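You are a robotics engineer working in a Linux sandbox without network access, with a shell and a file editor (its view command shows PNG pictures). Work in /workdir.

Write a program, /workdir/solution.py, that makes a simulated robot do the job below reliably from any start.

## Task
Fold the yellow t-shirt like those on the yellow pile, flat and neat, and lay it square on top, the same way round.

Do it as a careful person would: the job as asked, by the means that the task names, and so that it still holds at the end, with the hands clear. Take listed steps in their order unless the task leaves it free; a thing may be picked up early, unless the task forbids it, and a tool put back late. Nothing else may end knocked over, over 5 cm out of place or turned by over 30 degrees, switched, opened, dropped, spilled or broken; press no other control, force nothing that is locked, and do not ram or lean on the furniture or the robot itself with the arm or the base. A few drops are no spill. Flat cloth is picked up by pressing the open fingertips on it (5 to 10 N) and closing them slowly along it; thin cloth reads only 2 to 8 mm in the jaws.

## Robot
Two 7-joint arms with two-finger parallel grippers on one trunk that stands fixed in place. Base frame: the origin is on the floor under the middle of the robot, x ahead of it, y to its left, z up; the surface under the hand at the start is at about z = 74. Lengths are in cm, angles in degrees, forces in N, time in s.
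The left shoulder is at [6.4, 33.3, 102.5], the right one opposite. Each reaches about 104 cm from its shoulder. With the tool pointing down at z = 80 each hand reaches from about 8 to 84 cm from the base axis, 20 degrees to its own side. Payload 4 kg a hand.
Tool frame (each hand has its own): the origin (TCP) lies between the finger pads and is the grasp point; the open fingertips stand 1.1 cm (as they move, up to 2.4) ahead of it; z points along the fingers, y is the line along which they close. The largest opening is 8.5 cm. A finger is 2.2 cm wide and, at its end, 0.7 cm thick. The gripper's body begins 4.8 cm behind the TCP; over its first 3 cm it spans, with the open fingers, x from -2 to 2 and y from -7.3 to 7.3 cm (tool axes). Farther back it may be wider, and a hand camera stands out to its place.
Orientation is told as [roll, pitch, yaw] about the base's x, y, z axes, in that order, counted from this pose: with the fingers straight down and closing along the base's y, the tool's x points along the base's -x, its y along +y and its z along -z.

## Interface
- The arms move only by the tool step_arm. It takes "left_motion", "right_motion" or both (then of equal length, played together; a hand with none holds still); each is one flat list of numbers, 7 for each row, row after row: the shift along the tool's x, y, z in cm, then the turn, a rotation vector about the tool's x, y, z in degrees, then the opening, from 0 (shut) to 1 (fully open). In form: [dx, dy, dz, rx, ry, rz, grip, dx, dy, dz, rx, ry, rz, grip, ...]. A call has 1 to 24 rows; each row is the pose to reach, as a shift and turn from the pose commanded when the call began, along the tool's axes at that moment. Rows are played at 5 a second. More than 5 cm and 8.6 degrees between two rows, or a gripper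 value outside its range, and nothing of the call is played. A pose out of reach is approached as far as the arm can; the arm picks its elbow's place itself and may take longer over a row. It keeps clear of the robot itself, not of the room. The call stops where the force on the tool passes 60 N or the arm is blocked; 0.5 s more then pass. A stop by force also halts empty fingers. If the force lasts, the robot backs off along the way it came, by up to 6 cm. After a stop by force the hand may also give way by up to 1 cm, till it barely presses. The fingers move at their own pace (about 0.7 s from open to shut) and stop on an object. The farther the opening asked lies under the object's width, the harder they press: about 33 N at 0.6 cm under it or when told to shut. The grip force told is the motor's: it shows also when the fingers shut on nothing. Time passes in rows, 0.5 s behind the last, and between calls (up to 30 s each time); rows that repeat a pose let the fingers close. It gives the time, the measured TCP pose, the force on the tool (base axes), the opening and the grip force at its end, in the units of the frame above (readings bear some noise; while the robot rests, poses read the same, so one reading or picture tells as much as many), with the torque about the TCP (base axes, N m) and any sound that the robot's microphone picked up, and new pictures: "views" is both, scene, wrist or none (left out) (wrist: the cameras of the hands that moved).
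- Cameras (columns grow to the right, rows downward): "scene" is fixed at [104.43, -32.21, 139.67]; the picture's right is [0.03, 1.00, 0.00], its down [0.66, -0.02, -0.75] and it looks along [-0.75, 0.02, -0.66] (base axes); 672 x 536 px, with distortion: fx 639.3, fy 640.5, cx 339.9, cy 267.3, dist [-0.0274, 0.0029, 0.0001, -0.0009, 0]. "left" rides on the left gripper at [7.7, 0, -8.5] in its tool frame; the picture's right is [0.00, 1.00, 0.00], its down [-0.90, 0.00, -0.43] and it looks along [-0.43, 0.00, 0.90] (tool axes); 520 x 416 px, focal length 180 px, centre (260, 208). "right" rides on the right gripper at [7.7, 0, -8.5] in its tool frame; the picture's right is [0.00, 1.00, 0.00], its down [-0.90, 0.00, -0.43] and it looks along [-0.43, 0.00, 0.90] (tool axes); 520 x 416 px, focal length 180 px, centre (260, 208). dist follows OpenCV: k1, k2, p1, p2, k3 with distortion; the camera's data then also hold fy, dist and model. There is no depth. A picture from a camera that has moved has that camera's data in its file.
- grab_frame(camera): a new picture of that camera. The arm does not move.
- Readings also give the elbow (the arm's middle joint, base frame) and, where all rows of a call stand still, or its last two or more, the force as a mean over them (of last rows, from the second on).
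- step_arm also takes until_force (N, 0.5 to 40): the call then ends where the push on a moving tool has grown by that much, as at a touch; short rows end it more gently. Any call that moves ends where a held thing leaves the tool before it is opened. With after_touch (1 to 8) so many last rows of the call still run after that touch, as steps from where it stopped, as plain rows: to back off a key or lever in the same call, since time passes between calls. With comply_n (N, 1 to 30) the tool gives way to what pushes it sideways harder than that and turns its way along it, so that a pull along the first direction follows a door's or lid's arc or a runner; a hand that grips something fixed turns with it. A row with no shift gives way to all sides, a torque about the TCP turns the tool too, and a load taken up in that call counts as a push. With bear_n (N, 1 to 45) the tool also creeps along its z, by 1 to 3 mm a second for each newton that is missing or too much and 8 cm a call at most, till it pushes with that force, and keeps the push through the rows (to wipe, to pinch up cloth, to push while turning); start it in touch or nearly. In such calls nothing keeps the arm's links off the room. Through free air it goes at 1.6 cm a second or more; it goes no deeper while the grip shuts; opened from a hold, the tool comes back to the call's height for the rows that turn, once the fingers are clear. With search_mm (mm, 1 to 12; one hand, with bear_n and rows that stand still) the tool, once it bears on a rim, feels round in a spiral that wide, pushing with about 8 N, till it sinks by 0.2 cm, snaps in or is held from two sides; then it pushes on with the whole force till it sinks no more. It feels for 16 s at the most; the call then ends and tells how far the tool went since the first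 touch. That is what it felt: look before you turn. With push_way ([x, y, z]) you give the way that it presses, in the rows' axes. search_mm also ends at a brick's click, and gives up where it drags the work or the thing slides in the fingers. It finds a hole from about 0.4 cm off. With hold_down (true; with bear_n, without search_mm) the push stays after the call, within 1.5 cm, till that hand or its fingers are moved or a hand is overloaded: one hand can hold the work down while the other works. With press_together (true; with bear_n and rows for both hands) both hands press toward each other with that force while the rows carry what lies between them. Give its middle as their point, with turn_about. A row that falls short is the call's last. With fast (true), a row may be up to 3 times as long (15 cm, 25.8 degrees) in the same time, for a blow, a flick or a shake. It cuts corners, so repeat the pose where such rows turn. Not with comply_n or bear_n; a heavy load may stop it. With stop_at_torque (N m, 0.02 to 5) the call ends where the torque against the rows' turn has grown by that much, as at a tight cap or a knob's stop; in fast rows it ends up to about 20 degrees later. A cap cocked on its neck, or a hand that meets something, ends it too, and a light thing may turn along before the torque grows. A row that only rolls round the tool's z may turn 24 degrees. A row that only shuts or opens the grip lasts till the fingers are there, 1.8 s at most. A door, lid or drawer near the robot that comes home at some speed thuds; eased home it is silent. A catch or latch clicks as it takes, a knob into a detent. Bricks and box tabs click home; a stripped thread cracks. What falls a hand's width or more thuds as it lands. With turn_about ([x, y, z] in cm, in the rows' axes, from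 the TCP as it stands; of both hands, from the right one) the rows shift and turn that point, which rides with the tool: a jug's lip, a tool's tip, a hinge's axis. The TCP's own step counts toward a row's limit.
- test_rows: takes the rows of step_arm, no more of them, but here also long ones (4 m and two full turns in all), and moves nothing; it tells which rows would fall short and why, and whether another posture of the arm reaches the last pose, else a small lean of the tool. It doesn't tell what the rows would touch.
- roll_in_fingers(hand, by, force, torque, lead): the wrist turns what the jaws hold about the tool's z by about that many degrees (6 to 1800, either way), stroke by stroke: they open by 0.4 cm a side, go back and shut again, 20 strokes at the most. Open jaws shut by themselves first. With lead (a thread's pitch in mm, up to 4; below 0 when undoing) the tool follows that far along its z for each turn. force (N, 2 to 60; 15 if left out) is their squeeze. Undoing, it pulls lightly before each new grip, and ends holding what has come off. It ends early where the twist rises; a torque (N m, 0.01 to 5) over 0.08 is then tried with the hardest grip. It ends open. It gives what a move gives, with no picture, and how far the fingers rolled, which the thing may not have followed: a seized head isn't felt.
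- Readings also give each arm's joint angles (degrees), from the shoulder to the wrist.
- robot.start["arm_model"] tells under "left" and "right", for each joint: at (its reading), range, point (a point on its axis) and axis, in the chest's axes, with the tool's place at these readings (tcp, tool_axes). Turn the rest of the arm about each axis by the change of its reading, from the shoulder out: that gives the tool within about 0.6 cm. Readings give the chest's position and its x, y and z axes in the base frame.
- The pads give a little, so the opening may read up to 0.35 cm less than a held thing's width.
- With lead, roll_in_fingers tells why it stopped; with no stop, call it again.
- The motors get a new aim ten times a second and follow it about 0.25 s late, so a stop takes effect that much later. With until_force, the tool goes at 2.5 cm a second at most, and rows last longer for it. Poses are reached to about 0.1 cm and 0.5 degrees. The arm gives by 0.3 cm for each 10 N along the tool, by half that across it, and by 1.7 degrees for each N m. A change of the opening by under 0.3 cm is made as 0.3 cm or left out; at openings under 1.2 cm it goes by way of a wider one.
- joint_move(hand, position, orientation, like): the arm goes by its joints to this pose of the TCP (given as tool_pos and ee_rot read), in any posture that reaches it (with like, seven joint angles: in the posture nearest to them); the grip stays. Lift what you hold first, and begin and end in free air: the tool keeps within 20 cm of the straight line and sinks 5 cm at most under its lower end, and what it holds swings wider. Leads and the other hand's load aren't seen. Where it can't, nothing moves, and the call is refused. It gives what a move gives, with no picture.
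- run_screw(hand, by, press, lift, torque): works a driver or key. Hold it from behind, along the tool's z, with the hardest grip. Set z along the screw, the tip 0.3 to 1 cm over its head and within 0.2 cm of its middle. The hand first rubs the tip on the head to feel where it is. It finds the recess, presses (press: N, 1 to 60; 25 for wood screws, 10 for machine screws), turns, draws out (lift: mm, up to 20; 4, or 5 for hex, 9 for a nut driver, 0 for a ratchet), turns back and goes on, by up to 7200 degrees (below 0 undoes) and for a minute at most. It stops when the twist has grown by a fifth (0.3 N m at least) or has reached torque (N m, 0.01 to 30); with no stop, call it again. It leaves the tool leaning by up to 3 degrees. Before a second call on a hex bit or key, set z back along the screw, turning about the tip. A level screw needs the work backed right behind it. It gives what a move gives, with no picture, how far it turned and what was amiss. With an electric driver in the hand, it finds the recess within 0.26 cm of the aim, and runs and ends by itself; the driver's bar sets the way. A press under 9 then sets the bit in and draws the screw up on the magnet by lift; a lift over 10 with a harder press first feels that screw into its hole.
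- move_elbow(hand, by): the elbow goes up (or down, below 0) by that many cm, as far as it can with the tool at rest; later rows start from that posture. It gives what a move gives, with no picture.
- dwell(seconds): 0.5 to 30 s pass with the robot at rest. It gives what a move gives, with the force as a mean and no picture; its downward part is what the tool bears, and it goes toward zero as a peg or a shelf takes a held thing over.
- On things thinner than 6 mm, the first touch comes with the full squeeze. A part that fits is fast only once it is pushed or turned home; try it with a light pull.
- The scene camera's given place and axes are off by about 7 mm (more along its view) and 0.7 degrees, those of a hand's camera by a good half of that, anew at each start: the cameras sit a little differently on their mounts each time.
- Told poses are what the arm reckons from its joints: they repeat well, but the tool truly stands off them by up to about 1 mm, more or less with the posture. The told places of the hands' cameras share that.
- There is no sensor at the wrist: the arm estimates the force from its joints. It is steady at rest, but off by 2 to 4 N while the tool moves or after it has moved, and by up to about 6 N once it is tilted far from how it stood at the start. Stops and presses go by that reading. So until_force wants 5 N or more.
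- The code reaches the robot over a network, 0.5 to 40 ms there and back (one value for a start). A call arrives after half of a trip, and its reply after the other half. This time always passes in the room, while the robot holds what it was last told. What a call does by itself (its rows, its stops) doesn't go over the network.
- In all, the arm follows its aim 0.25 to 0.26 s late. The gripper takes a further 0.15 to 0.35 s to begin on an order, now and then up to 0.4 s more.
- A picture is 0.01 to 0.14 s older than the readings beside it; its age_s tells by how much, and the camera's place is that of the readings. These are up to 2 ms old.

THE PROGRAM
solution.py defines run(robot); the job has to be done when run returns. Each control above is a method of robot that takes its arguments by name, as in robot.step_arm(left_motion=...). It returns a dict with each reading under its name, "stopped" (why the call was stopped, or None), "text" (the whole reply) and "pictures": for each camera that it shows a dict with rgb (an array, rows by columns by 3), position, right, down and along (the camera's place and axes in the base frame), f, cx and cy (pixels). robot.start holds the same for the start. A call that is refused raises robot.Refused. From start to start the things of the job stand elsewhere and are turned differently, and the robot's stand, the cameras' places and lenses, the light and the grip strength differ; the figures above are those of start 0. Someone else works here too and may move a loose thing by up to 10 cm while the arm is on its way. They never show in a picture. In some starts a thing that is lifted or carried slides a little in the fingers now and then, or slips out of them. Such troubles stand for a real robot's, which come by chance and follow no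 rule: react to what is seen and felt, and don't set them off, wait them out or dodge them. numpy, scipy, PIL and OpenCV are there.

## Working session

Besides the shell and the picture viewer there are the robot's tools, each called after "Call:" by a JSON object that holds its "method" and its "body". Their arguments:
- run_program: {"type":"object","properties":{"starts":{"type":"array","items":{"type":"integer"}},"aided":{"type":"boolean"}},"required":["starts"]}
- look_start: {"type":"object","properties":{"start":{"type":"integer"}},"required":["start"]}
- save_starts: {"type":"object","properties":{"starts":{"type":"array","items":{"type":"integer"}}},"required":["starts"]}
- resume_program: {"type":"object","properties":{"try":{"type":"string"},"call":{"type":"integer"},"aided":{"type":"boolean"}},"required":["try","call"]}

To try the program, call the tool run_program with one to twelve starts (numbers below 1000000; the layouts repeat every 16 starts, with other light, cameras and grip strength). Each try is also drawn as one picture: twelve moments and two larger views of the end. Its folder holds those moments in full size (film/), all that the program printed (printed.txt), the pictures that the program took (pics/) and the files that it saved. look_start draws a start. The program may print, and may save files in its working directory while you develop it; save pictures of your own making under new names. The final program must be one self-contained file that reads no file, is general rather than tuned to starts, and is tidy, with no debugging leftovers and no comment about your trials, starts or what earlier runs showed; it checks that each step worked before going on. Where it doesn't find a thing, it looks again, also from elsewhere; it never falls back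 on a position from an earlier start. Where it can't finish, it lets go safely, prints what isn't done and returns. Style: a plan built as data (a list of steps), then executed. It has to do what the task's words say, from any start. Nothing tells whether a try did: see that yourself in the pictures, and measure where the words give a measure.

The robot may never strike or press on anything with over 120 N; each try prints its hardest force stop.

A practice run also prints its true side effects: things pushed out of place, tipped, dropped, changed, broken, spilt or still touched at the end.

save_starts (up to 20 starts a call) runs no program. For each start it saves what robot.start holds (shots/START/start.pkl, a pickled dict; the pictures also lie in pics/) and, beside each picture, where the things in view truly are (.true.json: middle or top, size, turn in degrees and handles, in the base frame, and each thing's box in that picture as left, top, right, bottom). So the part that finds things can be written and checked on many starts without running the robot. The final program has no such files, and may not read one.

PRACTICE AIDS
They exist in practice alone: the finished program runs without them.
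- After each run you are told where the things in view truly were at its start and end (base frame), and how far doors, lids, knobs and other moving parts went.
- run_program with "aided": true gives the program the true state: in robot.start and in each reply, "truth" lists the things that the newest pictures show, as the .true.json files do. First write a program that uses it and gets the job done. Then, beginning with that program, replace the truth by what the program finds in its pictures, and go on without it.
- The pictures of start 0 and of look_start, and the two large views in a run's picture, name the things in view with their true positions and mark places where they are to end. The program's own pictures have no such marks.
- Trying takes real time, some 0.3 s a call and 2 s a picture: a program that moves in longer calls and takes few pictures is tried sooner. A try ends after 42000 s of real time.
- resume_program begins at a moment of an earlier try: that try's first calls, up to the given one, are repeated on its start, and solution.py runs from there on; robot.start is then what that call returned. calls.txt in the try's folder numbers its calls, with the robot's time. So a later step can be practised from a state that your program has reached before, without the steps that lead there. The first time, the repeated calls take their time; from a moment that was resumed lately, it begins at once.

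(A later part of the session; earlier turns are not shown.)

```bash
cd /workdir; cat dev/c_see.py
```

```text
# ---------------------------------------------------------------- pictures

def project(shot, points):
    """Pixels of points in a picture; far outside it for those that cannot be in it."""
    d = np.asarray(points, float) - np.array(shot["position"])
    depth = d @ shot["along"]
    depth = np.where(depth > 1, depth, np.nan)
    x, y = d @ shot["right"] / depth, d @ shot["down"] / depth
    if "dist" in shot:
        k1, k2, p1, p2, k3 = shot["dist"]
        r = x * x + y * y
        k = np.where(r < 1, 1 + k1 * r + k2 * r ** 2 + k3 * r ** 3, np.nan)
        x, y = x * k + 2 * p1 * x * y + p2 * (r + 2 * x * x), y * k + p1 * (r + 2 * y * y) + 2 * p2 * x * y
    pixels = np.stack([shot["f"] * x + shot["cx"], shot.get("fy", shot["f"]) * y + shot["cy"]], -1)
    return np.nan_to_num(pixels, nan=-99.0).clip(-9999, 9999).astype(np.float32)


def sample(shot, points, image):
    pixels = project(shot, points)
    return cv2.remap(image, pixels[..., 0], pixels[..., 1], cv2.INTER_LINEAR)


def sample_mask(shot, points, mask):
    return sample(shot, points, mask.astype(np.uint8) * 255) > 127


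def channels(shot):
    return cv2.GaussianBlur(shot["rgb"].astype(np.float32), (0, 0), 0.7).transpose(2, 0, 1)


def is_table(shot):
    r, g, b = channels(shot)
    tint = (g - r) / (g + 1)
    green = (g > 1.01 * b) & (b > 0.88 * r)
    sure = green & (tint > 0.08) & (g > 60)
    if not sure.any():
        return sure
    return green & (tint > 0.45 * np.median(tint[sure])) & (g > 0.55 * np.median(g[sure]))


def is_dyed(shot):
    """Pixels of the shirts' strong yellow or of the print's brown."""
    r, g, b = channels(shot)
    return opened((r > 0.97 * g) & (r - b > 0.45 * r) & (r > 30), 1)


def is_print(shot):
    r, g, b = channels(shot)
    dyed, redness = is_dyed(shot), (r - g) / (np.abs(r - b) + 1)
    return opened(dyed & (redness > np.percentile(redness[dyed], 30) + 0.13), 1) if dyed.any() else dyed


def is_cloth(shot):
    """Dyed pixels with their blurred rim and the pale spot inside the print."""
    r, g, b = channels(shot)
    dyed = is_dyed(shot)
    return dyed | grown(dyed, 1) & (r - b > 0.3 * r) | grown(is_print(shot), 12) & (r > g) & (r - b > 0.1 * r) & (r > 110)


def disc(radius):
    return cv2.getStructuringElement(cv2.MORPH_ELLIPSE, (2 * radius + 1, 2 * radius + 1))


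def opened(mask, radius):
    return cv2.morphologyEx(mask.astype(np.uint8), cv2.MORPH_OPEN, disc(radius)) > 0


def grown(mask, radius):
    return cv2.dilate(mask.astype(np.uint8), disc(radius)) > 0


def outline(mask):
    """Cells (row, column) round the largest patch of a mask."""
    return max(cv2.findContours(mask.astype(np.uint8), cv2.RETR_EXTERNAL, cv2.CHAIN_APPROX_NONE)[0],
               key=cv2.contourArea)[:, 0, ::-1]


def filled(cells, shape):
    return cv2.fillPoly(np.zeros(shape, np.uint8), [np.ascontiguousarray(cells[:, ::-1], np.int32)], 1) > 0


def largest(mask):
    """The largest patch, with its holes filled."""
    return filled(outline(mask), mask.shape) if mask.any() else mask


def hull(mask):
    return filled(cv2.convexHull(np.argwhere(mask).astype(np.int32))[:, 0], mask.shape)


class Grid:
    """Square cells on the table's plane, from the corner `low` to the corner `high`."""

    def __init__(self, low, high, cell):
        self.low, self.cell = np.array(low, float), cell
        self.xy = np.stack(np.meshgrid(*(np.arange(a, b, cell) for a, b in zip(low, high)), indexing="ij"), -1)

    def read(self, values, xy):
        cells = np.moveaxis((xy - self.low) / self.cell, -1, 0)
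        return map_coordinates(values, cells.reshape(2, -1), float, 1, "nearest").reshape(cells.shape[1:])

    def depth(self, mask):
        """Distance to the mask's edge: positive inside it, negative outside."""
        inside, outside = (cv2.distanceTransform(m.astype(np.uint8), cv2.DIST_L2, 5) for m in (mask, ~mask))
        return (inside - outside + 0.5 - mask) * self.cell


ROOM = Grid((0, -150), (160, 110), 0.5)


def table_seen(shots):
    return opened(np.any([sample_mask(s, above(ROOM.xy, 0), is_table(s)) for s in shots], 0), 2)


def front_edge(top):
    """The table's near edge: the direction into the table, and its distance from the base."""
    rim = ROOM.xy[tuple(outline(top).T)]
    best = (0,)
    for into in way(np.arange(-80, 80, 0.5)):
        far = rim @ into
        near = np.percentile(far, 3) + 0.5
        best = max(best, ((np.abs(far - near) < 0.8).sum(), into, near), key=lambda b: b[0])
    return best[1:]


# ---------------------------------------------------------------- garments seen from above

BODY, LENGTH, NECK = 16.0, 44.2, 5.3            # the shirt: half its width, its length, half its collar
PRINT, EARS = 26.3, 31.1                        # from the hem to the print's middle and to its top
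CREASE = 0.045                                  # shading that marks a wrinkle
PATTERN = Grid((-40, -18), (40, 62), 0.5)
HALF_SHIRT = np.array([(BODY, 0), (BODY, 27), (20.5, 26), (24.5, 33.5), (13, 40), (NECK, LENGTH), (2.5, LENGTH - 1.2)])
SILHOUETTE = PATTERN.depth(filled((np.r_[HALF_SHIRT, HALF_SHIRT[::-1] * (-1, 1)] - PATTERN.low) / PATTERN.cell, PATTERN.xy.shape[:2]))


def both_sides(*strokes):
    """Points along strokes (start, end, count) and along their mirror images, as x and y."""
    half = np.concatenate([np.linspace(*stroke) for stroke in strokes])
    return np.concatenate([half, half * (-1, 1)]).T


def flat_shape():
    """The outline of the spread shirt, without its sleeves."""
    return both_sides(((1, 0), (13, 0), 3), ((BODY, 3), (BODY, 13), 3), ((BODY, 17), (BODY, 23), 4),
                      ((13, 40), (NECK, LENGTH - 0.4), 4), ((3, LENGTH - 1.2), (1, LENGTH - 1.4), 2))


def folded_shape(width, length):
    """The outline of the shirt with its sides folded in, from the collar down to this length."""
    return both_sides(((1, 0), (width / 2 - 2, 0), 4), ((width / 2, 2), (width / 2, length - 4), 8),
                      ((7.5, length - 1.7), (NECK - 0.5, length - 0.2), 3), ((3, length - 0.9), (1, length - 1.1), 2))


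class View:
    """The cloth round a place as a picture shows it, mapped onto the level at which it lies."""

    def __init__(self, shot, centre, height, radius, allowed):
        self.grid = Grid(centre - radius, centre + radius, 0.25)
        level = above(self.grid.xy, height)
        allowed, self.brown = allowed(level), sample_mask(shot, level, is_print(shot))
        yellow = largest(opened(sample_mask(shot, level, is_dyed(shot)) & ~self.brown & allowed, 1))
        if self.area(yellow) < 15:
            raise Setback("no cloth is in view")
        self.mask = largest(opened(sample_mask(shot, level, is_cloth(shot)) & allowed & grown(hull(yellow), 3), 1))
        self.print = largest(opened(self.brown & self.mask, 2))
        self.print = hull(self.print) if self.print.any() else self.print
        self.light = np.log(sample(shot, level, channels(shot)[1]) + 5)
        self.depth = cv2.GaussianBlur(self.grid.depth(self.mask), (0, 0), 1.2)
        self.points, self.rim = self.grid.xy[self.mask], self.grid.xy[tuple(outline(self.mask).T)]
        self.centre = self.points.mean(0)
        self.face_up = self.area(self.print) > 15
        self.emblem = self.grid.xy[self.print].mean(0) if self.face_up else self.centre
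        self.image = sample(shot, level, shot['rgb'])  #dev

    def area(self, mask):
        return mask.sum() * self.grid.cell ** 2

    def fit(self, shape, frame, size=(), most=np.inf):
        """The frame and size with which a shape lies on the cloth's edge, and how far the cloth passes its points."""
        def misfit(values):
            return np.minimum(self.grid.read(self.depth, Frame(values[:2], way(values[2])).at(*shape(*values[3:]))), most)

        found = least_squares(misfit, [*frame.origin, angle(frame.up), *size], loss="soft_l1", f_scale=0.5, max_nfev=40)
        return Frame(found.x[:2], way(found.x[2])), found.x[3:], found.fun

    def fit_spread(self, expected):
        """Frame and misfits of a shirt that lies more or less open, turned any way; its collar is expected that way."""
        window, best = Grid((-34, -34), (35, 35), 1).xy, (-np.inf,)
        for up in way(np.arange(0, 360, 7.5)):
            x, y = Frame(-up * LENGTH / 2, up).own(window)
            weights = (np.clip(PATTERN.read(SILHOUETTE, np.stack([x, y], -1)), -4, 2) / 2,
                       3 * np.clip(7 - np.hypot(x, y - PRINT), 0, 4) / 4, 12 * np.clip(4 - np.hypot(x, y - PRINT + 3), 0, 3) / 3)
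            score = sum(cv2.filter2D(mask[::4, ::4].astype(np.float32), -1, weight, borderType=cv2.BORDER_CONSTANT)
                        for mask, weight in zip((self.mask, self.print, self.print & ~self.brown), weights)) + 15 * up @ expected
            middle = self.grid.xy[::4, ::4].reshape(-1, 2)[score.argmax()]
            best = max(best, (score.max(), Frame(middle - up * LENGTH / 2, up)), key=lambda b: b[0])
        frame, _, misfit = self.fit(flat_shape, best[1], most=3)
        return frame, misfit

    def fit_folded(self):
        """Frame, size and a measure of misfit of a folded shirt that shows its print."""
        if not self.face_up:
            raise Setback("no folded shirt shows its print")
        fits = []
        for up in way(np.arange(0, 360, 45)):
            frame, size, misfit = self.fit(folded_shape, Frame(self.emblem - 5 * up, up), (0.6 * 2 * BODY, LENGTH / 2))
            fits.append((frame, size, np.abs(misfit).mean() + apart(frame.at(0, 5), self.emblem) / 5))
        return min(fits, key=lambda fit: fit[2])

    def wrinkles(self, frame, width, low, high):
        """The share of a patch of plain cloth that is shaded by wrinkles."""
        x, y = frame.own(self.grid.xy)
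        plain = ((self.depth > 1.2) & ~grown(self.print, 5)).astype(np.float32)
        fine, broad = (cv2.GaussianBlur(self.light * plain, (0, 0), s) / (cv2.GaussianBlur(plain, (0, 0), s) + 1e-6)
                       for s in (2, 8))
        patch = (plain > 0) & (np.abs(x) < width / 2) & (y > low) & (y < high)
        return (np.abs(fine - broad) > CREASE)[patch].mean() if patch.any() else 1.0

    def grip(self, scores):
        """The point of the rim that scores best, and the direction from there into the cloth."""
        point = self.rim[np.argmax(scores)]
        return point, unit(self.points[apart(self.points, point) < 4].mean(0) - point)

    def sharpness(self):
        """For each point of the rim, how little cloth lies round it."""
        share = cv2.filter2D(self.mask.astype(np.float32), -1, disc(12) / disc(12).sum())
        return 1 - self.grid.read(share, self.rim)

    def extent(self, xy, direction):
        """How far the cloth reaches from a point along a direction."""
        across, along = Frame(xy, direction).own(self.rim)
        near = np.abs(across) < max(0.5, np.abs(across).min() + 0.2)
        return along[near].max()

    def draw(self, name, frame, shape=None, marks=()):  #dev
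        im = self.image[..., ::-1].copy(); px = lambda p: tuple(int(v) for v in ((p - self.grid.low) * 4)[::-1])  #dev
        for p in self.rim[::3]: im[px(p)[::-1]] = (255, 0, 0)  #dev
        if shape is not None:  #dev
            for p in frame.at(*shape): cv2.circle(im, px(p), 1, (0, 0, 255), -1)  #dev
        for p in marks: cv2.circle(im, px(p), 3, (255, 0, 255), 1)  #dev
        X, Y = np.meshgrid(np.arange(-32, 32, 0.2), np.arange(54, -10, -0.2))  #dev
        c = ((frame.at(X, Y) - self.grid.low) * 4).astype(np.float32)  #dev
        cv2.imwrite(name + '.png', cv2.remap(im, c[..., 1], c[..., 0], cv2.INTER_LINEAR))  #dev
```

```bash
cd /workdir; sed -n 1,350p dev/d_job.py
```

```text
# ---------------------------------------------------------------- the table and what stands on it

CORNERS = np.array([(-1, -1), (1, -1), (1, 1), (-1, 1)])
HELD = 0.08                                     # the least opening that means cloth in the jaws
ROUNDING = np.array([0.45, 0.6])                # rounded edges make a pile look this much smaller on each side
PARKED = 2.0                                    # how near to its goal the pile is pushed


class Bench(Arms):
    """Looks at the table, and keeps track of its free room and of the pile."""

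    def __init__(self, robot):
        super().__init__(robot)
        self.shots = [robot.start["pictures"][hand] for hand in HANDS]
        self.into = self.edge = self.inside = self.room = None
        self.pile = self.home = self.half = self.top = None
        self.overlap = np.zeros(2)              # how far a shirt laid on the pile shifts the middle of its outline
        self.misses = 0

    def aside(self):
        """A shift of the viewpoint that changes with every fruitless look."""
        return way(137 * self.misses) * min(6 * self.misses, 14)

    def rest_pose(self, hand):
        heading = angle(self.into) + (20 if hand == "left" else -15)
        return above(SHOULDER[hand][:2] + 46 * way(heading), 32), tool(heading, 12), FULL_OPEN

    def withdraw(self, goals):
        """Takes empty hands up and away to these poses."""
        rise = {hand: (self.tip(hand) + 7 * UP,) for hand in goals if self.tip(hand)[2] < TABLE_Z + 15}
        self.travel(goals, *[rise] * bool(rise))
        self.right_wrists(goals)

    def look(self, place, height, hand="right"):
        """A hand's picture from over a place; the other hand, if it is empty, keeps out of it."""
        goals, idle = {hand: view_pose(hand, place, height)}, other(hand)
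        if self.opening[idle] > 0 and apart(self.tip(idle), self.rest_pose(idle)[0]) > 3:
            goals[idle] = self.rest_pose(idle)
        self.withdraw(goals)
        return self.picture(hand)

    def map_table(self):
        green = table_seen(self.shots)
        cloth = np.any([sample_mask(shot, above(ROOM.xy, 0), is_cloth(shot)) for shot in self.shots], 0)
        self.inside = np.minimum(ROOM.depth(hull(largest(green))), ROOM.xy @ self.into - self.edge)
        self.room = ROOM.depth(~opened((self.inside > 1.5) & ~green & ~grown(cloth, 4), 3))
        cv2.imwrite('map.png', np.dstack([np.clip(self.room * 20, 0, 255), np.clip(self.inside * 20, 0, 255), cloth * 255]).astype(np.uint8))  #dev

    def survey(self):
        seen = table_seen(self.shots[:2])
        if seen.sum() * ROOM.cell ** 2 < 300:
            self.go({hand: view_pose(hand, SHOULDER[hand][:2] + (50, 0) + self.aside(), 55) for hand in HANDS})
            self.shots[:2] = [self.picture(hand) for hand in HANDS]
            raise Setback("the table is not in view")
        self.into, near = front_edge(largest(seen))
        self.edge = near + 1.2                  # the table's green front face makes its edge look nearer
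        goals = {}
        for hand, x, y, height in (("left", -18, 25, 46), ("right", -20, 29, 54)):
            foot = SHOULDER[hand][:2] + self.into * (self.edge - SHOULDER[hand][:2] @ self.into)
            goals[hand] = view_pose(hand, Frame(foot, self.into).at(x, y) + self.aside(), height)
        self.go({hand: self.unwinding(hand, goals[hand]) for hand in HANDS}, goals, fast=True)
        self.shots += [self.picture(hand) for hand in HANDS]
        self.map_table()

    def pile_gap(self, xy, pile=None):
        """Distance from the pile, whose shirts do not lie quite flush."""
        x, y = (pile or self.pile).own(xy)
        return np.maximum(np.abs(x) - self.half[0] - 0.5, np.abs(y - 0.6) - self.half[1] - 0.6)

    def free(self, xy):
        return np.minimum(ROOM.read(self.room, xy), self.pile_gap(xy))

    def shirt_view(self, shot, place, radius=42, height=0.4):
        """The cloth on the table, without the pile."""
        eye = np.array(shot["position"])

        def allowed(level):
            sights = [eye + (level - eye) * (TABLE_Z + z - eye[2]) / (level[..., 2:] - eye[2])
                      for z in np.linspace(0, self.top, 4)]
            return (ROOM.read(self.inside, level[..., :2]) > -2) & (self.pile_gap(np.array(sights)[..., :2]) > 0.5).all(0)

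        return View(shot, place, height, radius, allowed)

    def pile_view(self, shot, place, height):
        return View(shot, place, height, 22, lambda level: apart(level[..., :2], place) < 21)

    def find_pile(self):
        """Knows the pile by its print and outline, and feels how high it is."""
        fits, level = [], 5
        for shot in self.shots[-2:]:
            brown = sample_mask(shot, above(ROOM.xy, level), is_print(shot)) & (self.inside > 0)
            count, patches = cv2.connectedComponents(opened(brown, 2).astype(np.uint8))
            for patch in range(1, count):
                with suppress(Setback):
                    fits.append(self.pile_view(shot, ROOM.xy[patches == patch].mean(0), level).fit_folded())
        frame, size, misfit = min(fits, key=lambda fit: fit[2], default=(None, None, np.inf))
        log('   pile candidates', [(r1(f[0].origin), r1(f[1]), round(f[2], 2)) for f in fits])  #dev
        if misfit > 2.5:
            self.misses += 1
            raise Setback("no pile is in view")
        middle = frame.at(0, size[1] / 2)
        self.travel({"right": (above(middle, 17), tool(bearing("right", middle)), 3), "left": self.rest_pose("left")})
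        self.go({"right": (above(middle, 11),)})
        touched = self.go({"right": (above(middle, 1),), "step": 0.5}, until_force=6)
        self.top = self.tip("right")[2] - TABLE_Z
        self.go({"right": (self.tip("right") + 5 * UP,)})
        if not touched or self.top > 10:
            raise Setback("the pile's top was not felt")
        self.half = None
        self.measure_pile(Frame(middle, frame.up))
        self.home = self.pile

    def measure_pile(self, expected):
        """Finds the pile's middle and axes near the expected ones; the first time, also its size."""
        for attempt in range(3):
            place = expected.origin + 5 * attempt * way(120 * attempt)
            shot = self.look(place, self.top + 34 + 5 * attempt)
            with suppress(Setback):
                view = self.pile_view(shot, place, self.top - 1)
                if self.half is None:
                    frame, size, misfit = view.fit_folded()
                else:
                    size = 2 * (self.half - ROUNDING)
                    frame, _, misfit = view.fit(lambda: folded_shape(*size), Frame(expected.at(0, -self.half[1]), expected.up), most=4)
                    misfit = np.median(np.abs(misfit))
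                view.draw(f'v{self.calls:03d}_pile', frame, folded_shape(*size))  #dev
                if misfit < 1.5:
                    self.half = size / 2 + ROUNDING
                    self.pile = Frame(frame.at(*((0, size[1] / 2 + 0.45) - self.overlap)), frame.up)
                    log(f'[{self.calls}] t={self.state["clock"]} pile', r1(self.pile.origin), round(angle(frame.up), 1), 'expected', r1(expected.origin), 'size', r1(size), 'misfit', round(misfit, 2), 'top', round(self.top, 2), 'truth', [(t['centre'], wrap(t['yaw'] + 90)) for k, t in self.truths.items() if k != 'shirt'])  #dev
                    return shot
        raise Setback("the pile is not where it was expected")

    def pushing_side(self, centre, stroke):
        """The normal of the face that a stroke pushes on, and the point beside it where the fingers go down."""
        axis = int(abs(stroke @ self.pile.up) > abs(stroke @ self.pile.right))
        ahead = (self.pile.right, self.pile.up)[axis]
        ahead = ahead * np.sign(stroke @ ahead)
        return ahead, centre - ahead * (self.half[axis] + 3.3)

    def first_stroke(self, goal, room):
        """A push along one of the pile's axes, aslant only as far as friction allows, in the roomier order."""
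        x, y = self.pile.own(goal)

        def cost(centre, end):
            if apart(centre, end) < PARKED:
                return 0
            start = self.pushing_side(centre, end - centre)[1]
            corners = Frame(end, self.pile.up).at(*(CORNERS * self.half).T)
            return (5 + over(11 - ROOM.read(room, start)) ** 2 / 8 + over(27 - apart(start, SHOULDER["right"][:2])) ** 2 / 8
                    + (over(2 - ROOM.read(room, corners)) ** 2 + over(-4 - ROOM.read(self.inside, corners)) ** 2).sum())

        stops = [self.pile.at(np.clip(x, -abs(y) / 5, abs(y) / 5), y), self.pile.at(x, np.clip(y, -abs(x) / 5, abs(x) / 5))]
        least = min(3, max(apart(stop, self.pile.origin) for stop in stops))
        stops = [stop for stop in stops if apart(stop, self.pile.origin) >= least]
        return min(stops, key=lambda stop: cost(self.pile.origin, stop) + cost(stop, goal)) - self.pile.origin

    @staticmethod
    def pushing_pose(place, ahead, backward):
        """Both fingertips stand at the lowest shirt; close to the shoulder the hand rolls aside, and one pushes."""
        choices = tool(angle(ahead), 10, np.array(sorted(range(-40, 41, 5), key=abs)))
        axes = choices[np.argmin(over(strain("right", above(place, 1.3), choices[..., 2]) + 0.3))]
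        if backward or abs(axes[2, 1]) < 0.2:
            return above(place, 1.3), tool(angle(-ahead)) if backward else axes, 4.5
        return above(place + 1.6 * np.sign(axes[2, 1]) * axes[:2, 1], 0.5 + sag(axes)), axes, 2.5

    def push_pile(self, stroke):
        """Slides the pile with the fingertips on its lowest shirt."""
        ahead, start = self.pushing_side(self.pile.origin, stroke)
        backward = abs(wrap(angle(ahead) - bearing("right", start))) > 125
        for extra in (0, 2.5):
            tip, axes, opening = self.pushing_pose(start - extra * ahead, ahead, backward)
            log('   push', r1(self.pile.own(self.pile.origin + stroke)), 'from', r1(start), 'roll', round(np.degrees(np.arcsin(axes[2, 1]))), 'lean', round(np.degrees(np.arcsin(axes[2, 0]))))  #dev
            self.withdraw({"right": (above(tip[:2], self.top + 13), axes, opening)})
            self.go({"right": (above(tip[:2], self.top + 3), axes)})
            self.go({"right": (tip, axes), "step": 0.5}, until_force=8)
            raised = self.tip("right")[2] - tip[2]
            if raised < 0.7:
                break
        else:
            raise Setback("there is no room for the fingers beside the pile")
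        poses = [self.pushing_pose(start + 2.5 * ahead + share * stroke, ahead, backward) for share in (0, 0.3, 0.6, 1)]
        blocked = self.go(*[{"right": (tip + raised * UP, *rest), "step": 0.5} for tip, *rest in poses], until_force=20)
        self.show(f'pushed, blocked {blocked}'); self.picture('scene')  #dev
        reached = self.tip("right")
        with suppress(Setback):                 # losing touch with the pile may end this move early
            self.go({"right": (reached + np.r_[-2 * ahead, 1],), "rows": 2})
        self.measure_pile(Frame(self.pile.origin + stroke + (reached - poses[-1][0])[:2], self.pile.up))
        if blocked:
            raise Setback("the pile does not slide")

    def move_pile(self, goal, shirt=None, near=PARKED):
        """Slides the pile to a place, keeping clear of the shirt in a view."""
        room = self.room if shirt is None else np.minimum(self.room, 4 - shirt.grid.read(shirt.depth, ROOM.xy))
        for _ in range(6):
            if apart(self.pile.origin, goal) < near:
                return
            self.push_pile(self.first_stroke(goal, room))
        raise Setback("the pile does not go where it is pushed")

    def return_pile(self):
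        self.move_pile(self.home.origin, near=3)
        if abs(wrap(angle(self.pile.up) - angle(self.home.up))) > 25:
            print("The pile stands turned against how it stood.")


# ---------------------------------------------------------------- handling cloth

@dataclass
class Grip:
    """A place to pinch, and the direction from the cloth's edge inward."""
    place: np.ndarray
    inward: np.ndarray
    headings: tuple = ()                        # where the hand may face; if given, only the outer finger gathers
    opening: float = 3.2
    step: float = 0.0                           # the outer finger stands this much lower than the inner one
    least: float = 0.17                         # the opening that means a good hold


def facing(direction):
    """The headings of a hand whose jaws close across this direction."""
    return angle(direction), angle(-direction)


def ramp(drop, drag):
    """The way (distance from its end, height) along which cloth that hangs down by `drop` is laid and dragged."""
    return [(drop + drag, drop + 3), (drop - 3, drop - 4)]


class Hands(Bench):
    """Pinches, lays and lets go of cloth."""

    def holding(self):
        return [hand for hand in HANDS if self.opening[hand] == 0 and self.width(hand) >= HELD]

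    def check_hold(self, hands):
        if not set(hands) <= set(self.holding()):
            raise Setback("the cloth has slipped from the fingers")

    def press_and_shut(self, low, shifts, clear, press):
        self.go({hand: (low[hand] + clear * UP,) for hand in low})
        before = {hand: self.push(hand) for hand in low}
        self.go({"step": 0.5, **{hand: (low[hand] - 0.9 * UP,) for hand in low}}, until_force=6)

        def deeper(hand, least):
            return self.tip(hand) - UP * np.clip((press - self.push(hand) + before[hand]) / 18, least, 0.5)

        touch = {h: (round(float(self.tip(h)[2] - low[h][2]), 2), self.push(h)) for h in low}  #dev
        self.go({hand: (deeper(hand, 0.15) - 0.2 * abs(self.axes(hand)[2, 0]) * UP,) for hand in low})
        mid = {h: self.push(h) for h in low}  #dev
        deep = {hand: deeper(hand, 0) for hand in low}
        self.go({hand: (deep[hand],) for hand in low},
                {"rows": 3, **{hand: (deep[hand] + shifts[hand], None, 1.5) for hand in low}},
                {hand: (None, None, 0) for hand in low}, {hand: (deep[hand] + shifts[hand] + 2.5 * UP,) for hand in low})
        for h in low: log(f'   pinch {h} at {r1(low[h])} head {wrap(heading_of(self.axes(h))):.0f} lean {np.degrees(np.arcsin(self.axes(h)[2,0])):.0f} shift {np.linalg.norm(shifts[h]):.1f} touch {touch[h]} F {before[h]} {mid[h]} width {self.width(h)} t={self.state["clock"]}')  #dev

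    def pinch(self, grips, rest=0.35, clear=1.0):
        """Pinches cloth that lies `rest` high and lifts it a little."""
        axes = self.stances({hand: above(grip.place, rest) for hand, grip in grips.items()},
                            {hand: grip.headings or [bearing(hand, grip.place)] for hand, grip in grips.items()}, PINCHING)
        shifts = {}
        for hand, grip in grips.items():
            along = axes[hand][:2, 1] @ grip.inward * bool(grip.headings)
            shifts[hand] = axes[hand][:, 1] * along * grip.opening / 2
            axes[hand] = axes[hand] @ Rotation.from_euler("x", -along * grip.step / (grip.opening + 0.7)).as_matrix()
        for attempt in range(3):
            low = {hand: above(grip.place + 0.7 * attempt * grip.inward, rest - grip.step / 2) + heel(axes[hand])
                   for hand, grip in grips.items()}
            if attempt == 0:
                self.travel({hand: (low[hand] + (clear + 1 + sag(axes[hand])) * UP - 6 * axes[hand][:, 2], axes[hand], grip.opening)
                             for hand, grip in grips.items()})
            else:
                self.go({hand: (low[hand] + clear * UP,) for hand in low},
                        {hand: (None, None, grip.opening) for hand, grip in grips.items()})
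            self.press_and_shut(low, shifts, clear, 8 + attempt)
            grips = {hand: grip for hand, grip in grips.items() if self.width(hand) < (grip.least if attempt < 2 else HELD)}
            if not grips:
                return
        raise Setback("the fingers found no hold")

    def tauten(self, more):
        """Draws the hands apart, by `more` at most, until the cloth between them pulls; gives the span to keep."""
        left, right = (self.tip(hand)[:2] for hand in HANDS)
        self.go({hand: (above(self.tip(hand)[:2], 11),) for hand in HANDS})
        out = unit(right - left) * np.clip(49 - apart(left, right), 1, more) / 2
        taut = self.go({"step": 0.35, "left": (above(left - out, 11),), "right": (above(right + out, 11),)}, until_force=6)
        log(f'   tauten {apart(left, right):.1f} -> {apart(self.tip("left"), self.tip("right")):.1f} taut {taut} F {self.state["left_force"]} {self.state["right_force"]} w {self.width("left")} {self.width("right")}')  #dev
        self.check_hold(HANDS)
        return apart(self.tip("left"), self.tip("right")) - 0.7 * taut

    def lay(self, ends, trail, path, rest, manner, support=0.0, pace=3.5):
        """Hangs what both hands hold at the start of a path (see ramp) and lays it down along that,
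        so that it trails from the hands, which come to `ends`, in the direction `trail`."""
        left, right = (self.tip(hand) for hand in HANDS)
        line, middle = ends["right"] - ends["left"], (ends["left"] + ends["right"]) / 2
        turn = wrap(angle(line) - angle(right - left))
        low = self.stances({hand: above(ends[hand], support + rest) for hand in HANDS},
                           {hand: [heading_of(self.axes(hand)) + turn] for hand in HANDS}, manner)
        start, goal = (left + right) / 2, above(middle + trail * path[0][0], support + path[0][1])
        high = self.stances({hand: goal + np.r_[ends[hand] - middle, 0] for hand in HANDS},
                            {hand: [heading_of(low[hand])] for hand in HANDS}, ALOFT)
        legs = []
        for rise, share, step in ((0.45, 0.2, 4.5), (0.95, 0.55, 4.5), (1, 1, pace + 1)):
            centre = start + (goal - start) * (share, share, rise)
            span = np.interp(rise, (0, 1), (apart(left[:2], right[:2]), np.linalg.norm(line)))
            half = np.r_[way(angle(line) - turn * (1 - share)) * span / 2, 0]
            legs.append({"step": step, **{hand: (centre + sign * half, between(self.axes(hand), high[hand], share))
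                                          for hand, sign in zip(HANDS, (-1, 1))}})
        legs.append({"rows": round(11 / pace)})
        if support: self.go(*legs); legs = []; self.picture('scene'); self.picture('left'); self.picture('right'); self.show('hanging')  #dev
        for back, height in path[1:] + [(3, rest + 2), (0, rest)]:
            share = 1 - (height - rest) / path[0][1]
            legs.append({"step": pace if back else pace / 2,
                         **{hand: (above(ends[hand] + trail * back, support + height + share * sag(low[hand])),
                                   between(high[hand], low[hand], share)) for hand in HANDS}})
            if support and back > 15: self.go(*legs); legs = []; self.picture('scene'); self.picture('left'); self.picture('right')  #dev
        self.go(*legs)
        self.show(f'laid, turn {turn:.0f}')  #dev
        self.check_hold(HANDS)

    def let_go(self, strokes, opening=3.2):
        """Opens, the finger on the cloth's side staying where it is, smooths the pinched edge by a stroke, and rises."""
        jaws = {hand: self.axes(hand)[:, 1] * (1, 1, 0) for hand in strokes}
        wide = {hand: self.tip(hand) + jaws[hand] * (jaws[hand][:2] @ unit(strokes[hand])) * opening / 2 for hand in strokes}
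        ends = {hand: wide[hand] + np.r_[strokes[hand], 0.1] for hand in strokes}
        self.go({hand: (None, None, 1.4) for hand in strokes}, {"rows": 2, **{hand: (wide[hand], None, opening) for hand in strokes}},
                {"step": 1.5, **{hand: (ends[hand],) for hand in strokes}},
                {hand: (ends[hand] + 4 * UP - 3 * self.axes(hand)[:, 2],) for hand in strokes})


# ---------------------------------------------------------------- the job

HALF = 22.0                                     # from the hem to the cross fold
WIDTH = 17.8                                    # of the folded shirt
LINE = 1.3 - WIDTH / 2                          # the halved shirt is carried along this line
ZIGZAG = [(-2, 35), (WIDTH - 1.2, WIDTH - 1.5), (8.5, 10.5)]

# Where the hands work on the shirt, in its axes: the left hand, the right hand, their height.
FLAT_STATIONS = [((-8.5, 36), (-2, -3), 0), ((-12, 34), (-13, 6), 0), ((-14, 3), (14, 3), 0), ((-14, 52), (14, 52), 44),
                 ((-13, 39), (13, 39), 0), ((-13, -9), (13, -9), 42), ((-14.5, HALF), (14.5, HALF), 0)]
DIAGONAL_STATIONS = [((23, 0), (-23, 0), 0), ((23, 34), (-23, 34), 30)]
CORNER_STATION = {"left": ((23, 0), (12, 27), 0), "right": ((-12, 27), (-23, 0), 0)}
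HALVED_STATIONS = [((-14.5, HALF), (14.5, HALF), 0), ((-14.5, 48), (14.5, 48), 25), ((LINE, HALF + 2), (LINE, 41), 0)]
PILE_STATIONS = [((LINE, -9.5), (LINE, 7), 7.5), ((WIDTH / 2, -9.5), (WIDTH / 2, 7), 23)]

# Points of the shirt's right half, and the free room that the cloth or a hand needs there.
FLAT_ROOM = [(0, 0, 3), (BODY, 0, 3), (BODY, 15, 3), (22.5, 33, 1.5), (12, 42, 3), (0, LENGTH, 3), (4, 15, 3), (7, 29, 3),
             (14, 2, 7.5), (13, 39, 7.5), (10, 50, 0), (10, -6, 0)]
```

```bash
cd /workdir; sed -n 350,690p dev/d_job.py
```

```text
             (14, 2, 7.5), (13, 39, 7.5), (10, 50, 0), (10, -6, 0)]
DIAGONAL_ROOM = [(23, 0, 8), (0, 0, 3), (0, 14, 3), (20, 14, 2), (10, 27, 6)]
HALVED_ROOM = [(0, HALF, 3), (14.5, HALF, 7.5), (22.5, 33, 1), (8, 33, 3), (BODY, LENGTH, 3), (7, LENGTH, 7.5), (12, 49, 0)]


def cramping(frames, needs, room, most=np.inf):
    """A cost for shirts in these frames lacking the free room that they need."""
    return sum(over(min(need, most) - room(frames.at(sign * x, y))) ** 2 / 4 for x, y, need in needs for sign in (-1, 1))


def reaching(frames, stations):
    """A cost for the arms reaching the stations in these frames."""
    return sum(effort(hand, frames.at(*at), height) for *ats, height in stations for hand, at in zip(HANDS, ats))


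class Job(Hands):
    """The steps of the plan."""

    def __init__(self, robot):
        super().__init__(robot)
        self.place = self.spot = self.parking = self.waiting = None
        self.shirt = self.view = self.trail = self.edges = None
        self.at_hem = set()                     # the hands that hold a corner of the hem

    def rank(self, frames, stations, needs, cost, count):
        """The best frames to work in and their costs, by reach, by the room on the table and between the arms."""
        cost = (cost + reaching(frames, stations) / 3 + cramping(frames, needs, lambda xy: ROOM.read(self.room, xy))
                + 2 * cramping(frames, needs, lambda xy: ROOM.read(self.inside, xy), 3))
        best = np.argsort(cost)[:count]
        frames = Frame(frames.origin[best], frames.up[best])
        return frames, cost[best] + sum(crowding(frames.at(*left), frames.at(*right), height) for left, right, height in stations) / 3

    def best_frame(self, frames, stations, needs, cost):
        frames, cost = self.rank(frames, stations, needs, cost + cramping(frames, needs, self.pile_gap), 200)
        log(f'   best frame cost {cost.min():.1f}')  #dev
        return Frame(frames.origin[np.argmin(cost)], frames.up[np.argmin(cost)])

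    def frames(self, y, turns):
        """Frames with the point (0, y) anywhere on the table's near part, their collars turned so far from straight in."""
        points = ROOM.xy[::4, ::4][(self.inside[::4, ::4] > 2) & (self.room[::4, ::4] > 3)]
        points = points[apart(points, SHOULDER["left"][:2]) < 110]
        ups = np.tile(way(angle(self.into) + turns), (len(points), 1))
        return Frame(np.repeat(points, len(turns), 0) - y * ups, ups)

    def parkings(self):
        """Places for the pile where both hands reach over it, and their costs."""
        centres = ROOM.xy[::3, ::3][self.inside[::3, ::3] > 8]
        centres = np.r_[[self.pile.origin], centres[apart(centres, self.pile.origin) < 45]]
        pile, (x, y) = Frame(centres, self.pile.up), self.pile.own(centres)
        corners = np.array([pile.at(*corner) for corner in CORNERS * self.half])
        cost = (reaching(pile, PILE_STATIONS) + over(26 - apart(pile.at(0, -self.half[1] - 3.3), SHOULDER["right"][:2])) ** 2 / 12
                + over(14 - ROOM.read(self.inside, centres)) ** 2 / 6 + (over(3 - ROOM.read(self.room, corners)) ** 2).sum(0)
                + np.hypot(x, y) / 15 + 1.5 * (np.hypot(x, y) > 0) + (np.minimum(np.abs(x), np.abs(y)) > np.hypot(x, y) / 5))
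        best = np.argsort(cost)[:200]
        return centres[best], cost[best]

    def choose_places(self):
        """Chooses where to spread the shirt, where the pile takes it, and where the pile waits until then."""
        self.view = self.shirt_view(self.shots[-1], self.pile.origin + 25 * left_of(self.into), 60, 1.5)
        self.place = self.view.centre
        spots, spot_cost = self.rank(self.frames(LENGTH / 2, np.arange(0, 151, 5)), FLAT_STATIONS, FLAT_ROOM, 0, 2000)
        centres, parking_cost = self.parkings()
        parked = Frame(centres, self.pile.up)
        early = (cramping(spots, FLAT_ROOM, lambda xy: self.pile_gap(xy[:, None], parked))
                 + over(2 - self.pile_gap(self.view.rim[::6, None], parked).min(0)) ** 2 / 2)
        late = cramping(spots, FLAT_ROOM, self.pile_gap)[:, None] + 0.5 + early / 20
        cost = spot_cost[:, None] + parking_cost + np.minimum(early, late)
        best = spot, parking = np.unravel_index(np.argmin(cost), cost.shape)
        self.spot, self.parking = Frame(spots.origin[spot], spots.up[spot]), centres[parking]
        self.waiting = self.parking if early[best] < late[best] else self.pile.origin
        log(f'   PLACES spot {self.uv(self.spot.at(0, 22))} up {wrap(angle(self.spot.up) - angle(self.into)):.0f} cost {spot_cost[spot]:.1f}; pile {self.uv(self.pile.origin)} up {wrap(angle(self.pile.up) - angle(self.into)):.0f} to {self.uv(self.parking)} own {r1(self.pile.own(self.parking))} cost {parking_cost[parking]:.1f} lean {lean_needed("left", parked.at(LINE, -9.5)[parking], 7.5)}; early {early[best]:.1f} late {late[best]:.1f}')  #dev

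    def uv(self, p): return r1([(p - SHOULDER["left"][:2]) @ -left_of(self.into), p @ self.into - self.edge])  #dev
  #dev
    def clear_place(self):
        self.move_pile(self.waiting, self.view)

    def look_at_shirt(self, height=52, level=0.4):
        self.view = self.shirt_view(self.look(self.place, height), self.place, height=level)
        return self.view

    def find_shirt(self):
        for attempt in range(5):
            place = self.place if attempt == 0 else self.spot.at(0, LENGTH / 2) + 20 * (attempt - 1) / 3 * way(120 * attempt)
            with suppress(Setback):
                view = self.shirt_view(self.look(place, 40 if attempt == 0 else 55), place, 60)
                self.place = view.centre
                return view if apart(view.centre, place) < 8 else self.look_at_shirt(46)
        raise Setback("the shirt is not on the table")

    def take_tip(self):
        """The right hand takes the heap's sharpest tip, or its own shoulder of a shirt that lies open."""
        view = self.find_shirt()
        scores = view.sharpness()
        if view.area(view.mask) > 850:
            scores = -apart(view.rim, view.fit_spread(self.spot.up)[0].at(8 if view.face_up else -8, LENGTH)) / 20
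        point, inward = view.grip(scores - over(effort("right", view.rim) - 2) / 10 - over(5 - self.free(view.rim)) / 30
                                  - over(1.5 - ROOM.read(self.inside, view.rim)))
        view.draw(f'v{self.calls:03d}_tip', self.spot, marks=[point]); self.tell(self.spot)  #dev
        self.at_hem = set()
        self.pinch({"right": Grip(point + 1.8 * inward, inward, opening=3.5)}, clear=2.5)

    def draw_out(self):
        """Hangs the shirt from one hand and draws it out on the table; the other hand takes its far end."""
        holder = self.holding()[0]
        taker = other(holder)
        first, last = (self.spot.at(-10, 47), self.spot.at(-2, -3))[::1 if holder == "right" else -1]
        top, tail = above(first, 52), first + 0.22 * (last - first)
        self.place = self.spot.at(0, LENGTH / 2)
        self.go({holder: (above(self.tip(holder)[:2], np.clip(self.tip(holder)[2] - TABLE_Z + 14, 0, 52)),)},
                {holder: (top, tool(bearing(holder, top)))}, {"rows": 2}, {holder: (above(last, 11), tool(bearing(holder, last)))})
        self.check_hold([holder])
        self.travel({taker: view_pose(taker, tail, 30)})
        view = self.shirt_view(self.picture(taker), tail, 24)
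        point, inward = view.grip(apart(view.rim, last))
        view.draw(f'v{self.calls:03d}_tail', self.spot, marks=[point]); self.tell(self.spot)  #dev
        if effort(taker, point) > 50 or ROOM.read(self.inside, point) < 0:
            raise Setback("the shirt's far end is out of reach")
        self.at_hem = {holder if holder in self.at_hem else taker}
        self.pinch({taker: Grip(point + 1.8 * inward, inward, opening=3.5)})

    def open_out(self):
        """Lays the shirt by its diagonal, which bares the other corner of the hem; the hand at the shoulder takes that."""
        (keeper,) = self.at_hem
        taker, span = other(keeper), self.tauten(12)
        x, y, turn = (a.ravel() for a in np.meshgrid(np.arange(-14, 23, 3), np.arange(14, 42, 3), np.arange(-70, 31, 10)))
        frame = self.best_frame(Frame(self.spot.at(x, y), way(angle(-self.spot.up) + turn)), DIAGONAL_STATIONS + [CORNER_STATION[keeper]],
                                DIAGONAL_ROOM, np.hypot(x - 10, y - 26) / 15 + np.abs(turn + 20) / 30)
        ends = {"left": frame.at(span / 2, 0), "right": frame.at(-span / 2, 0)}
        held, along = ends[keeper], unit(ends[taker] - ends[keeper])
        self.lay(ends, frame.up, ramp(27, 7), 1.3, LOOSE)
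        self.let_go({taker: -frame.up})
        place = held + 17 * along + 17 * frame.up
        view = self.shirt_view(self.look(place, 44, taker), place)
        point, inward = view.grip(view.rim @ (0.94 * frame.up - 0.34 * along) - 9 * over(apart(view.rim, held) - 34))
        view.draw(f'v{self.calls:03d}_corner', self.spot, marks=[point]); self.tell(self.spot); log('   corner', r1(self.spot.own(point)), round(apart(point, held), 1))  #dev
        if apart(point, held) < 16 or ROOM.read(self.inside, point) < 0 or effort(taker, point) > 50:
            raise Setback("the hem's other corner does not show")
        self.at_hem = set(HANDS)
        self.pinch({taker: Grip(point + 2 * inward, inward, opening=3.5)})

    def lay_flat(self):
        """Lays the shirt, held by its hem or by its shoulders, face up on the working place."""
        span = self.tauten(14)
        y, self.trail = (3.5, self.spot.up) if self.at_hem else (LENGTH - 5, -self.spot.up)
        self.lay({"left": self.spot.at(-span / 2, y), "right": self.spot.at(span / 2, y)}, self.trail, ramp(LENGTH - 3.5, 8), 0.9, LOOSE)
        self.let_go({hand: -1.5 * self.trail for hand in HANDS})
        self.place = self.spot.at(0, LENGTH / 2)

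    def end_grips(self, hem):
        """Grips on the corners of the hem or on the shoulders, and a cost for laying the shirt by them."""
        view, out = self.view, -self.shirt.up if hem else self.shirt.up
        x, y = self.shirt.own(view.rim)
        grips = {}
        for hand, side in zip(HANDS, (-x, x) if view.face_up else (x, -x)):
            scores = np.minimum(side, BODY + 2) - y if hem else y + 0.6 * side - 3 * over(side - 14)
            point, inward = view.grip(scores - 9 * over(1 - ROOM.read(self.inside, view.rim)))
            grips[hand] = Grip(point + 2.3 * inward, inward, facing(left_of(out)), 3.0)
        left, right = (grips[hand].place for hand in HANDS)
        return grips, (effort("left", left) / 3 + effort("right", right) / 3 + crowding(left, right) / 3 - 2 * out @ self.trail
                       + over(24 - apart(left, right)) / 4 + over(abs(wrap(angle(right - left) - angle(self.spot.right))) - 110))

    def lies_flat(self, misfit, slack):
        """Whether the shirt lies face up, with its upper half spread and its lower half roughly so."""
        view, upper = self.view, flat_shape()[1] > 15
        log(f'[{self.calls}] t={self.state["clock"]} FLAT top {np.abs(misfit[upper]).mean():.2f} max {np.abs(misfit[upper]).max():.1f} low {np.abs(misfit[~upper]).mean():.2f} wrinkles {view.wrinkles(self.shirt, 2 * BODY, 20, 39):.2f} area {view.area(view.mask):.0f} print {view.area(view.print):.0f} at {r1(self.shirt.own(view.emblem))} middle {r1(self.spot.own(self.shirt.at(0, 22)))} turn {wrap(angle(self.shirt.up) - angle(self.spot.up)):.0f}'); view.draw(f'v{self.calls:03d}_flat', self.shirt, flat_shape()); self.tell(self.shirt)  #dev
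        return view.area(view.print) > 76 and slack > max(
            np.abs(misfit[upper]).mean() / 0.6, np.abs(misfit[upper]).max() / 1.6, np.abs(misfit[~upper]).mean() / 2,
            apart(self.shirt.at(0, PRINT), view.emblem) / 1.5, view.wrinkles(self.shirt, 2 * BODY, 20, 39) / 0.25,
            abs(wrap(angle(self.shirt.up) - angle(self.spot.up))) / 45)

    def spread(self):
        """Lays the shirt again, by shoulders and hem in turn, until it lies flat."""
        for count in range(6):
            self.shirt, misfit = self.look_at_shirt().fit_spread(self.spot.up)
            if self.lies_flat(misfit, 1 + 0.1 * count):
                return
            if self.state["clock"] > MOST_SECONDS: break  #dev
            hem = min((True, False), key=lambda hem: self.end_grips(hem)[1])
            grips, cost = self.end_grips(hem)
            log(f'   next by hem {hem} costs {self.end_grips(True)[1]:.1f} {self.end_grips(False)[1]:.1f} grips', r1([self.shirt.own(g.place) for g in grips.values()]))  #dev
            if cost > 12 or count == 5 or self.view.area(self.view.mask) < 750:
                break
            self.at_hem = set(HANDS) if hem else set()
            self.pinch(grips)
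            self.lay_flat()
        raise Setback("the shirt does not come to lie flat")

    def halved_place(self):
        """Where the halved shirt is to lie: clear of the pile, and turned so that the left hand need not twist it later."""
        frames, parked = self.frames(33, np.arange(-30, 101, 5)), Frame(self.parking, self.pile.up)
        twist = (angle(frames.up) - bearing("left", frames.at(LINE, HALF))
                 - angle(parked.up) + bearing("left", parked.at(LINE, -9.5)))
        cost = (cramping(frames, HALVED_ROOM, lambda xy: self.pile_gap(xy, parked) - 2) + (wrap(twist) / 45) ** 2
                + apart(frames.at(0, 33), self.place) / 40 + lean_needed("right", frames.at(LINE, 42), 0).clip(0) / 8)
        return self.best_frame(frames, HALVED_STATIONS, HALVED_ROOM, cost)

    def fold_half(self):
        """Hangs the shirt by the middles of its sides and lays it down, the hem's half underneath."""
        middle = self.shirt.at(0, self.shirt.own(self.view.emblem)[1] - PRINT + V['half'])
        grips = {hand: Grip(middle + out * (min(self.view.extent(middle, out), BODY + 1) - 1.7), -out, facing(out))
                 for hand, out in zip(HANDS, (-self.shirt.right, self.shirt.right))}
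        self.shirt, self.at_hem = self.halved_place(), set()
        log('   HALVED at', self.uv(self.shirt.at(0, 33)), 'up', round(wrap(angle(self.shirt.up) - angle(self.into))))  #dev
        self.pinch(grips)
        span = self.tauten(6)
        self.place, self.trail = self.shirt.at(0, 33), self.shirt.up
        self.lay({"left": self.shirt.at(-span / 2, HALF), "right": self.shirt.at(span / 2, HALF)}, self.trail, ramp(LENGTH - HALF, 4), 1.1, LAYING)
        self.let_go({hand: -V['hsweep'] * self.trail for hand in HANDS})
        self.see_halved()

    def see_halved(self):
        """Finds the halved shirt's axes from its fold and its print, and checks that it lies well."""
        view = self.look_at_shirt(40, 0.6)
        if view.area(view.print) < 50:
            raise Setback("the halved shirt does not show its print")
        fold, _, misfit = view.fit(lambda: both_sides(((1, 0), (13, 0), 6)), Frame(view.emblem - (PRINT - HALF) * self.shirt.up, self.shirt.up))
        x, y = fold.own(view.grid.xy[view.print])
        self.shirt = shirt = Frame(fold.at(x.mean(), y.max() - EARS), fold.up)
        self.place, near = shirt.at(0, 33), EARS - y.max()
        far = [view.extent(shirt.at(at, 0), shirt.up) for at in (-13, LINE, -LINE, 13)]
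        sides = [view.extent(shirt.at(0, near + 2), out) for out in (-shirt.right, shirt.right)]
        self.edges = near, far[1], max(LENGTH - 0.3, far[1], far[2])
        log(f'[{self.calls}] t={self.state["clock"]} HALVED near {near:.1f} far {r1(far)} sides {r1(sides)} crooked {np.abs(misfit).mean():.2f} wrinkles {view.wrinkles(shirt, WIDTH + 2, near + 1, 39):.2f} print {view.area(view.print):.0f}'); view.draw(f'v{self.calls:03d}_halved', shirt, flat_shape()); self.tell(shirt)  #dev
        if (abs(near - HALF) > 2.2 or min(far) < 40 or max(far) > LENGTH + 3 or min(sides) < BODY - 3
                or np.abs(misfit).mean() > 0.8 or view.wrinkles(shirt, WIDTH + 2, near + 1, 39) > 0.3):
            raise Setback("the halves do not lie neatly on each other")

    def fetch_pile(self):
        """Measures the pile anew, for someone may have moved it, and slides it into the reach of both hands."""
        before = self.pile
        self.measure_pile(before)
        if apart(self.pile.origin, before.origin) > 3:
            self.home = Frame(self.home.origin + self.pile.origin - before.origin, self.home.up)
        self.move_pile(self.parking, self.view, 3)

    def take_halved(self):
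        """Pinches both ends of the line of a side fold; at the collar the outer finger gathers the hem as well."""
        self.see_halved()
        shirt, (near, far, _) = self.shirt, self.edges
        turn = angle(shirt.up) - angle(self.pile.up)
        planned = self.stances({hand: above(self.pile.at(*at), self.top + 1.5) for hand, at in zip(HANDS, PILE_STATIONS[0])},
                               {"left": facing(self.pile.up)[:1], "right": facing(self.pile.right)}, LAYING)
        outer, inner = far + V['outer'], min(far, LENGTH - 1.3) - V['inner']
        opening = max(3.2, outer - inner)
        self.pinch({"left": Grip(shirt.at(LINE - 0.8, near + 1.9), shirt.up, [heading_of(planned["left"]) + turn]),
                    "right": Grip(shirt.at(LINE, outer - opening / 2), -shirt.up, [heading_of(planned["right"]) + turn], opening, V['step'], 0.27)},
                   rest=0.6)

    def stack(self):
        """Lays the hanging shirt on the pile in a zigzag, which folds both of its sides under."""
        near, _, far = self.edges
        ends = {hand: self.pile.at(LINE, self.shirt.own(self.tip(hand)[:2])[1] - (near + far) / 2) for hand in HANDS}
        log('   held at', r1([self.shirt.own(self.tip(h)[:2]) for h in HANDS]), 'middle', round((near + far) / 2, 1))  #dev
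        self.lay(ends, self.pile.right, ZIGZAG, V['rest'], LAYING, self.top, 2.5)
        self.picture('scene')  #dev
        self.let_go({"left": -V['lsweep'] * self.pile.right, "right": V['rsweep'] * self.pile.up})

    def check_stack(self):
        pile, (near, _, far) = self.pile, self.edges
        view = self.pile_view(self.measure_pile(pile), pile.origin, self.top + 1)
        self.overlap, self.pile = np.array(pile.own(self.pile.origin)), pile
        x, y = pile.own(view.rim)
        px, py = pile.own(view.grid.xy[view.print]) if view.face_up else (np.zeros(1), np.zeros(1))
        log(f'[{self.calls}] t={self.state["clock"]} ON PILE x {r1([x.min(), x.max()])} y {r1([y.min(), y.max()])} half {r1(self.half)} print off {px.mean():.1f} {py.max() - EARS + (near + far) / 2:.1f} wrinkles {view.wrinkles(pile, 16, -10, 6):.2f} overlap {r1(self.overlap)}'); view.draw(f'v{self.calls:03d}_stacked', Frame(pile.at(0, -20), pile.up), (CORNERS * self.half + (0, 20)).T); self.tell(pile); self.picture('left')  #dev

    def recover(self):
        """After a setback: opens the hands and clears them, but for one from which the shirt hangs; tells whether there is one."""
        carriers = [hand for hand in self.holding() if self.tip(hand)[2] > TABLE_Z + 9][-1:]
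        empty = [hand for hand in HANDS if hand not in carriers]
        self.let_go({hand: np.zeros(2) for hand in empty})
        if self.into is not None:
            self.withdraw({hand: self.rest_pose(hand) for hand in empty})
        return bool(carriers)

    def put_down(self):
        """Lays down what a hand still holds, and clears both hands."""
        for hand in self.holding():
            top, end = above(self.spot.at(-4, 42), 50), above(self.spot.at(-8, 10), 6)
            self.go({hand: (above(self.tip(hand)[:2], 45),)}, {hand: (top, tool(bearing(hand, top)))}, {hand: (end, tool(bearing(hand, end)))})
            self.let_go({hand: np.zeros(2)})
        self.withdraw({hand: self.rest_pose(hand) for hand in HANDS})


# Each step: what it achieves, how, and the step to go back to when it does not work out.
PLAN = [
    ("map the table", Job.survey, "map the table"),
    ("find the pile", Job.find_pile, "map the table"),
    ("choose the working place", Job.choose_places, "map the table"),
    ("clear the working place", Job.clear_place, "clear the working place"),
    ("pick up the shirt", Job.take_tip, "pick up the shirt"),
    ("draw the shirt out", Job.draw_out, "pick up the shirt"),
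    ("open the shirt out", Job.open_out, "pick up the shirt"),
    ("lay the shirt by its hem", Job.lay_flat, "pick up the shirt"),
    ("spread the shirt face up", Job.spread, "pick up the shirt"),
    ("fold the shirt in half", Job.fold_half, "spread the shirt face up"),
    ("bring the pile in reach of both hands", Job.fetch_pile, "bring the pile in reach of both hands"),
    ("take the halved shirt", Job.take_halved, "spread the shirt face up"),
    ("fold the shirt's sides onto the pile", Job.stack, "pick up the shirt"),
    ("check the shirt on the pile", Job.check_stack, "pick up the shirt"),
    ("put the pile back", Job.return_pile, "put the pile back"),
]
WHILE_HANGING = "draw the shirt out"            # the step to go on with when the shirt hangs from one hand
MOST_SETBACKS, MOST_SECONDS = 6, 250


def run(robot):
    variants(robot)  #dev
    job, names = Job(robot), [name for name, _, _ in PLAN]
    step = setbacks = 0
    while step < len(PLAN):
        name, action, fallback = PLAN[step]
        log(f'== {name} t={job.state["clock"]} call {job.calls}')  #dev
        try:
            action(job)
            if step > 3: job.picture('scene')  #dev
            step += 1
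        except (Setback, ValueError, IndexError, KeyError, TypeError) as trouble:
            if not isinstance(trouble, Setback): import traceback; log(traceback.format_exc())  #dev
            print(f"Could not {name}: {trouble}.")
            log('   SETBACK', trouble); job.show('setback'); job.picture('scene')  #dev
            for _ in range(3):
                with suppress(Setback):
                    fallback = WHILE_HANGING if job.recover() else fallback
                    break
            step, setbacks = names.index(fallback), setbacks + 1
            if setbacks > MOST_SETBACKS or job.state["clock"] > MOST_SECONDS:
                break
    undone = names[step:]
    if undone and job.home is not None:
        with suppress(Setback):
            job.put_down()
            job.return_pile()
            undone.pop()
    print("Not done: " + "; ".join(undone) + "." if undone else "The shirt lies folded on the pile.")
    log('END', job.state['clock'], undone)  #dev
```

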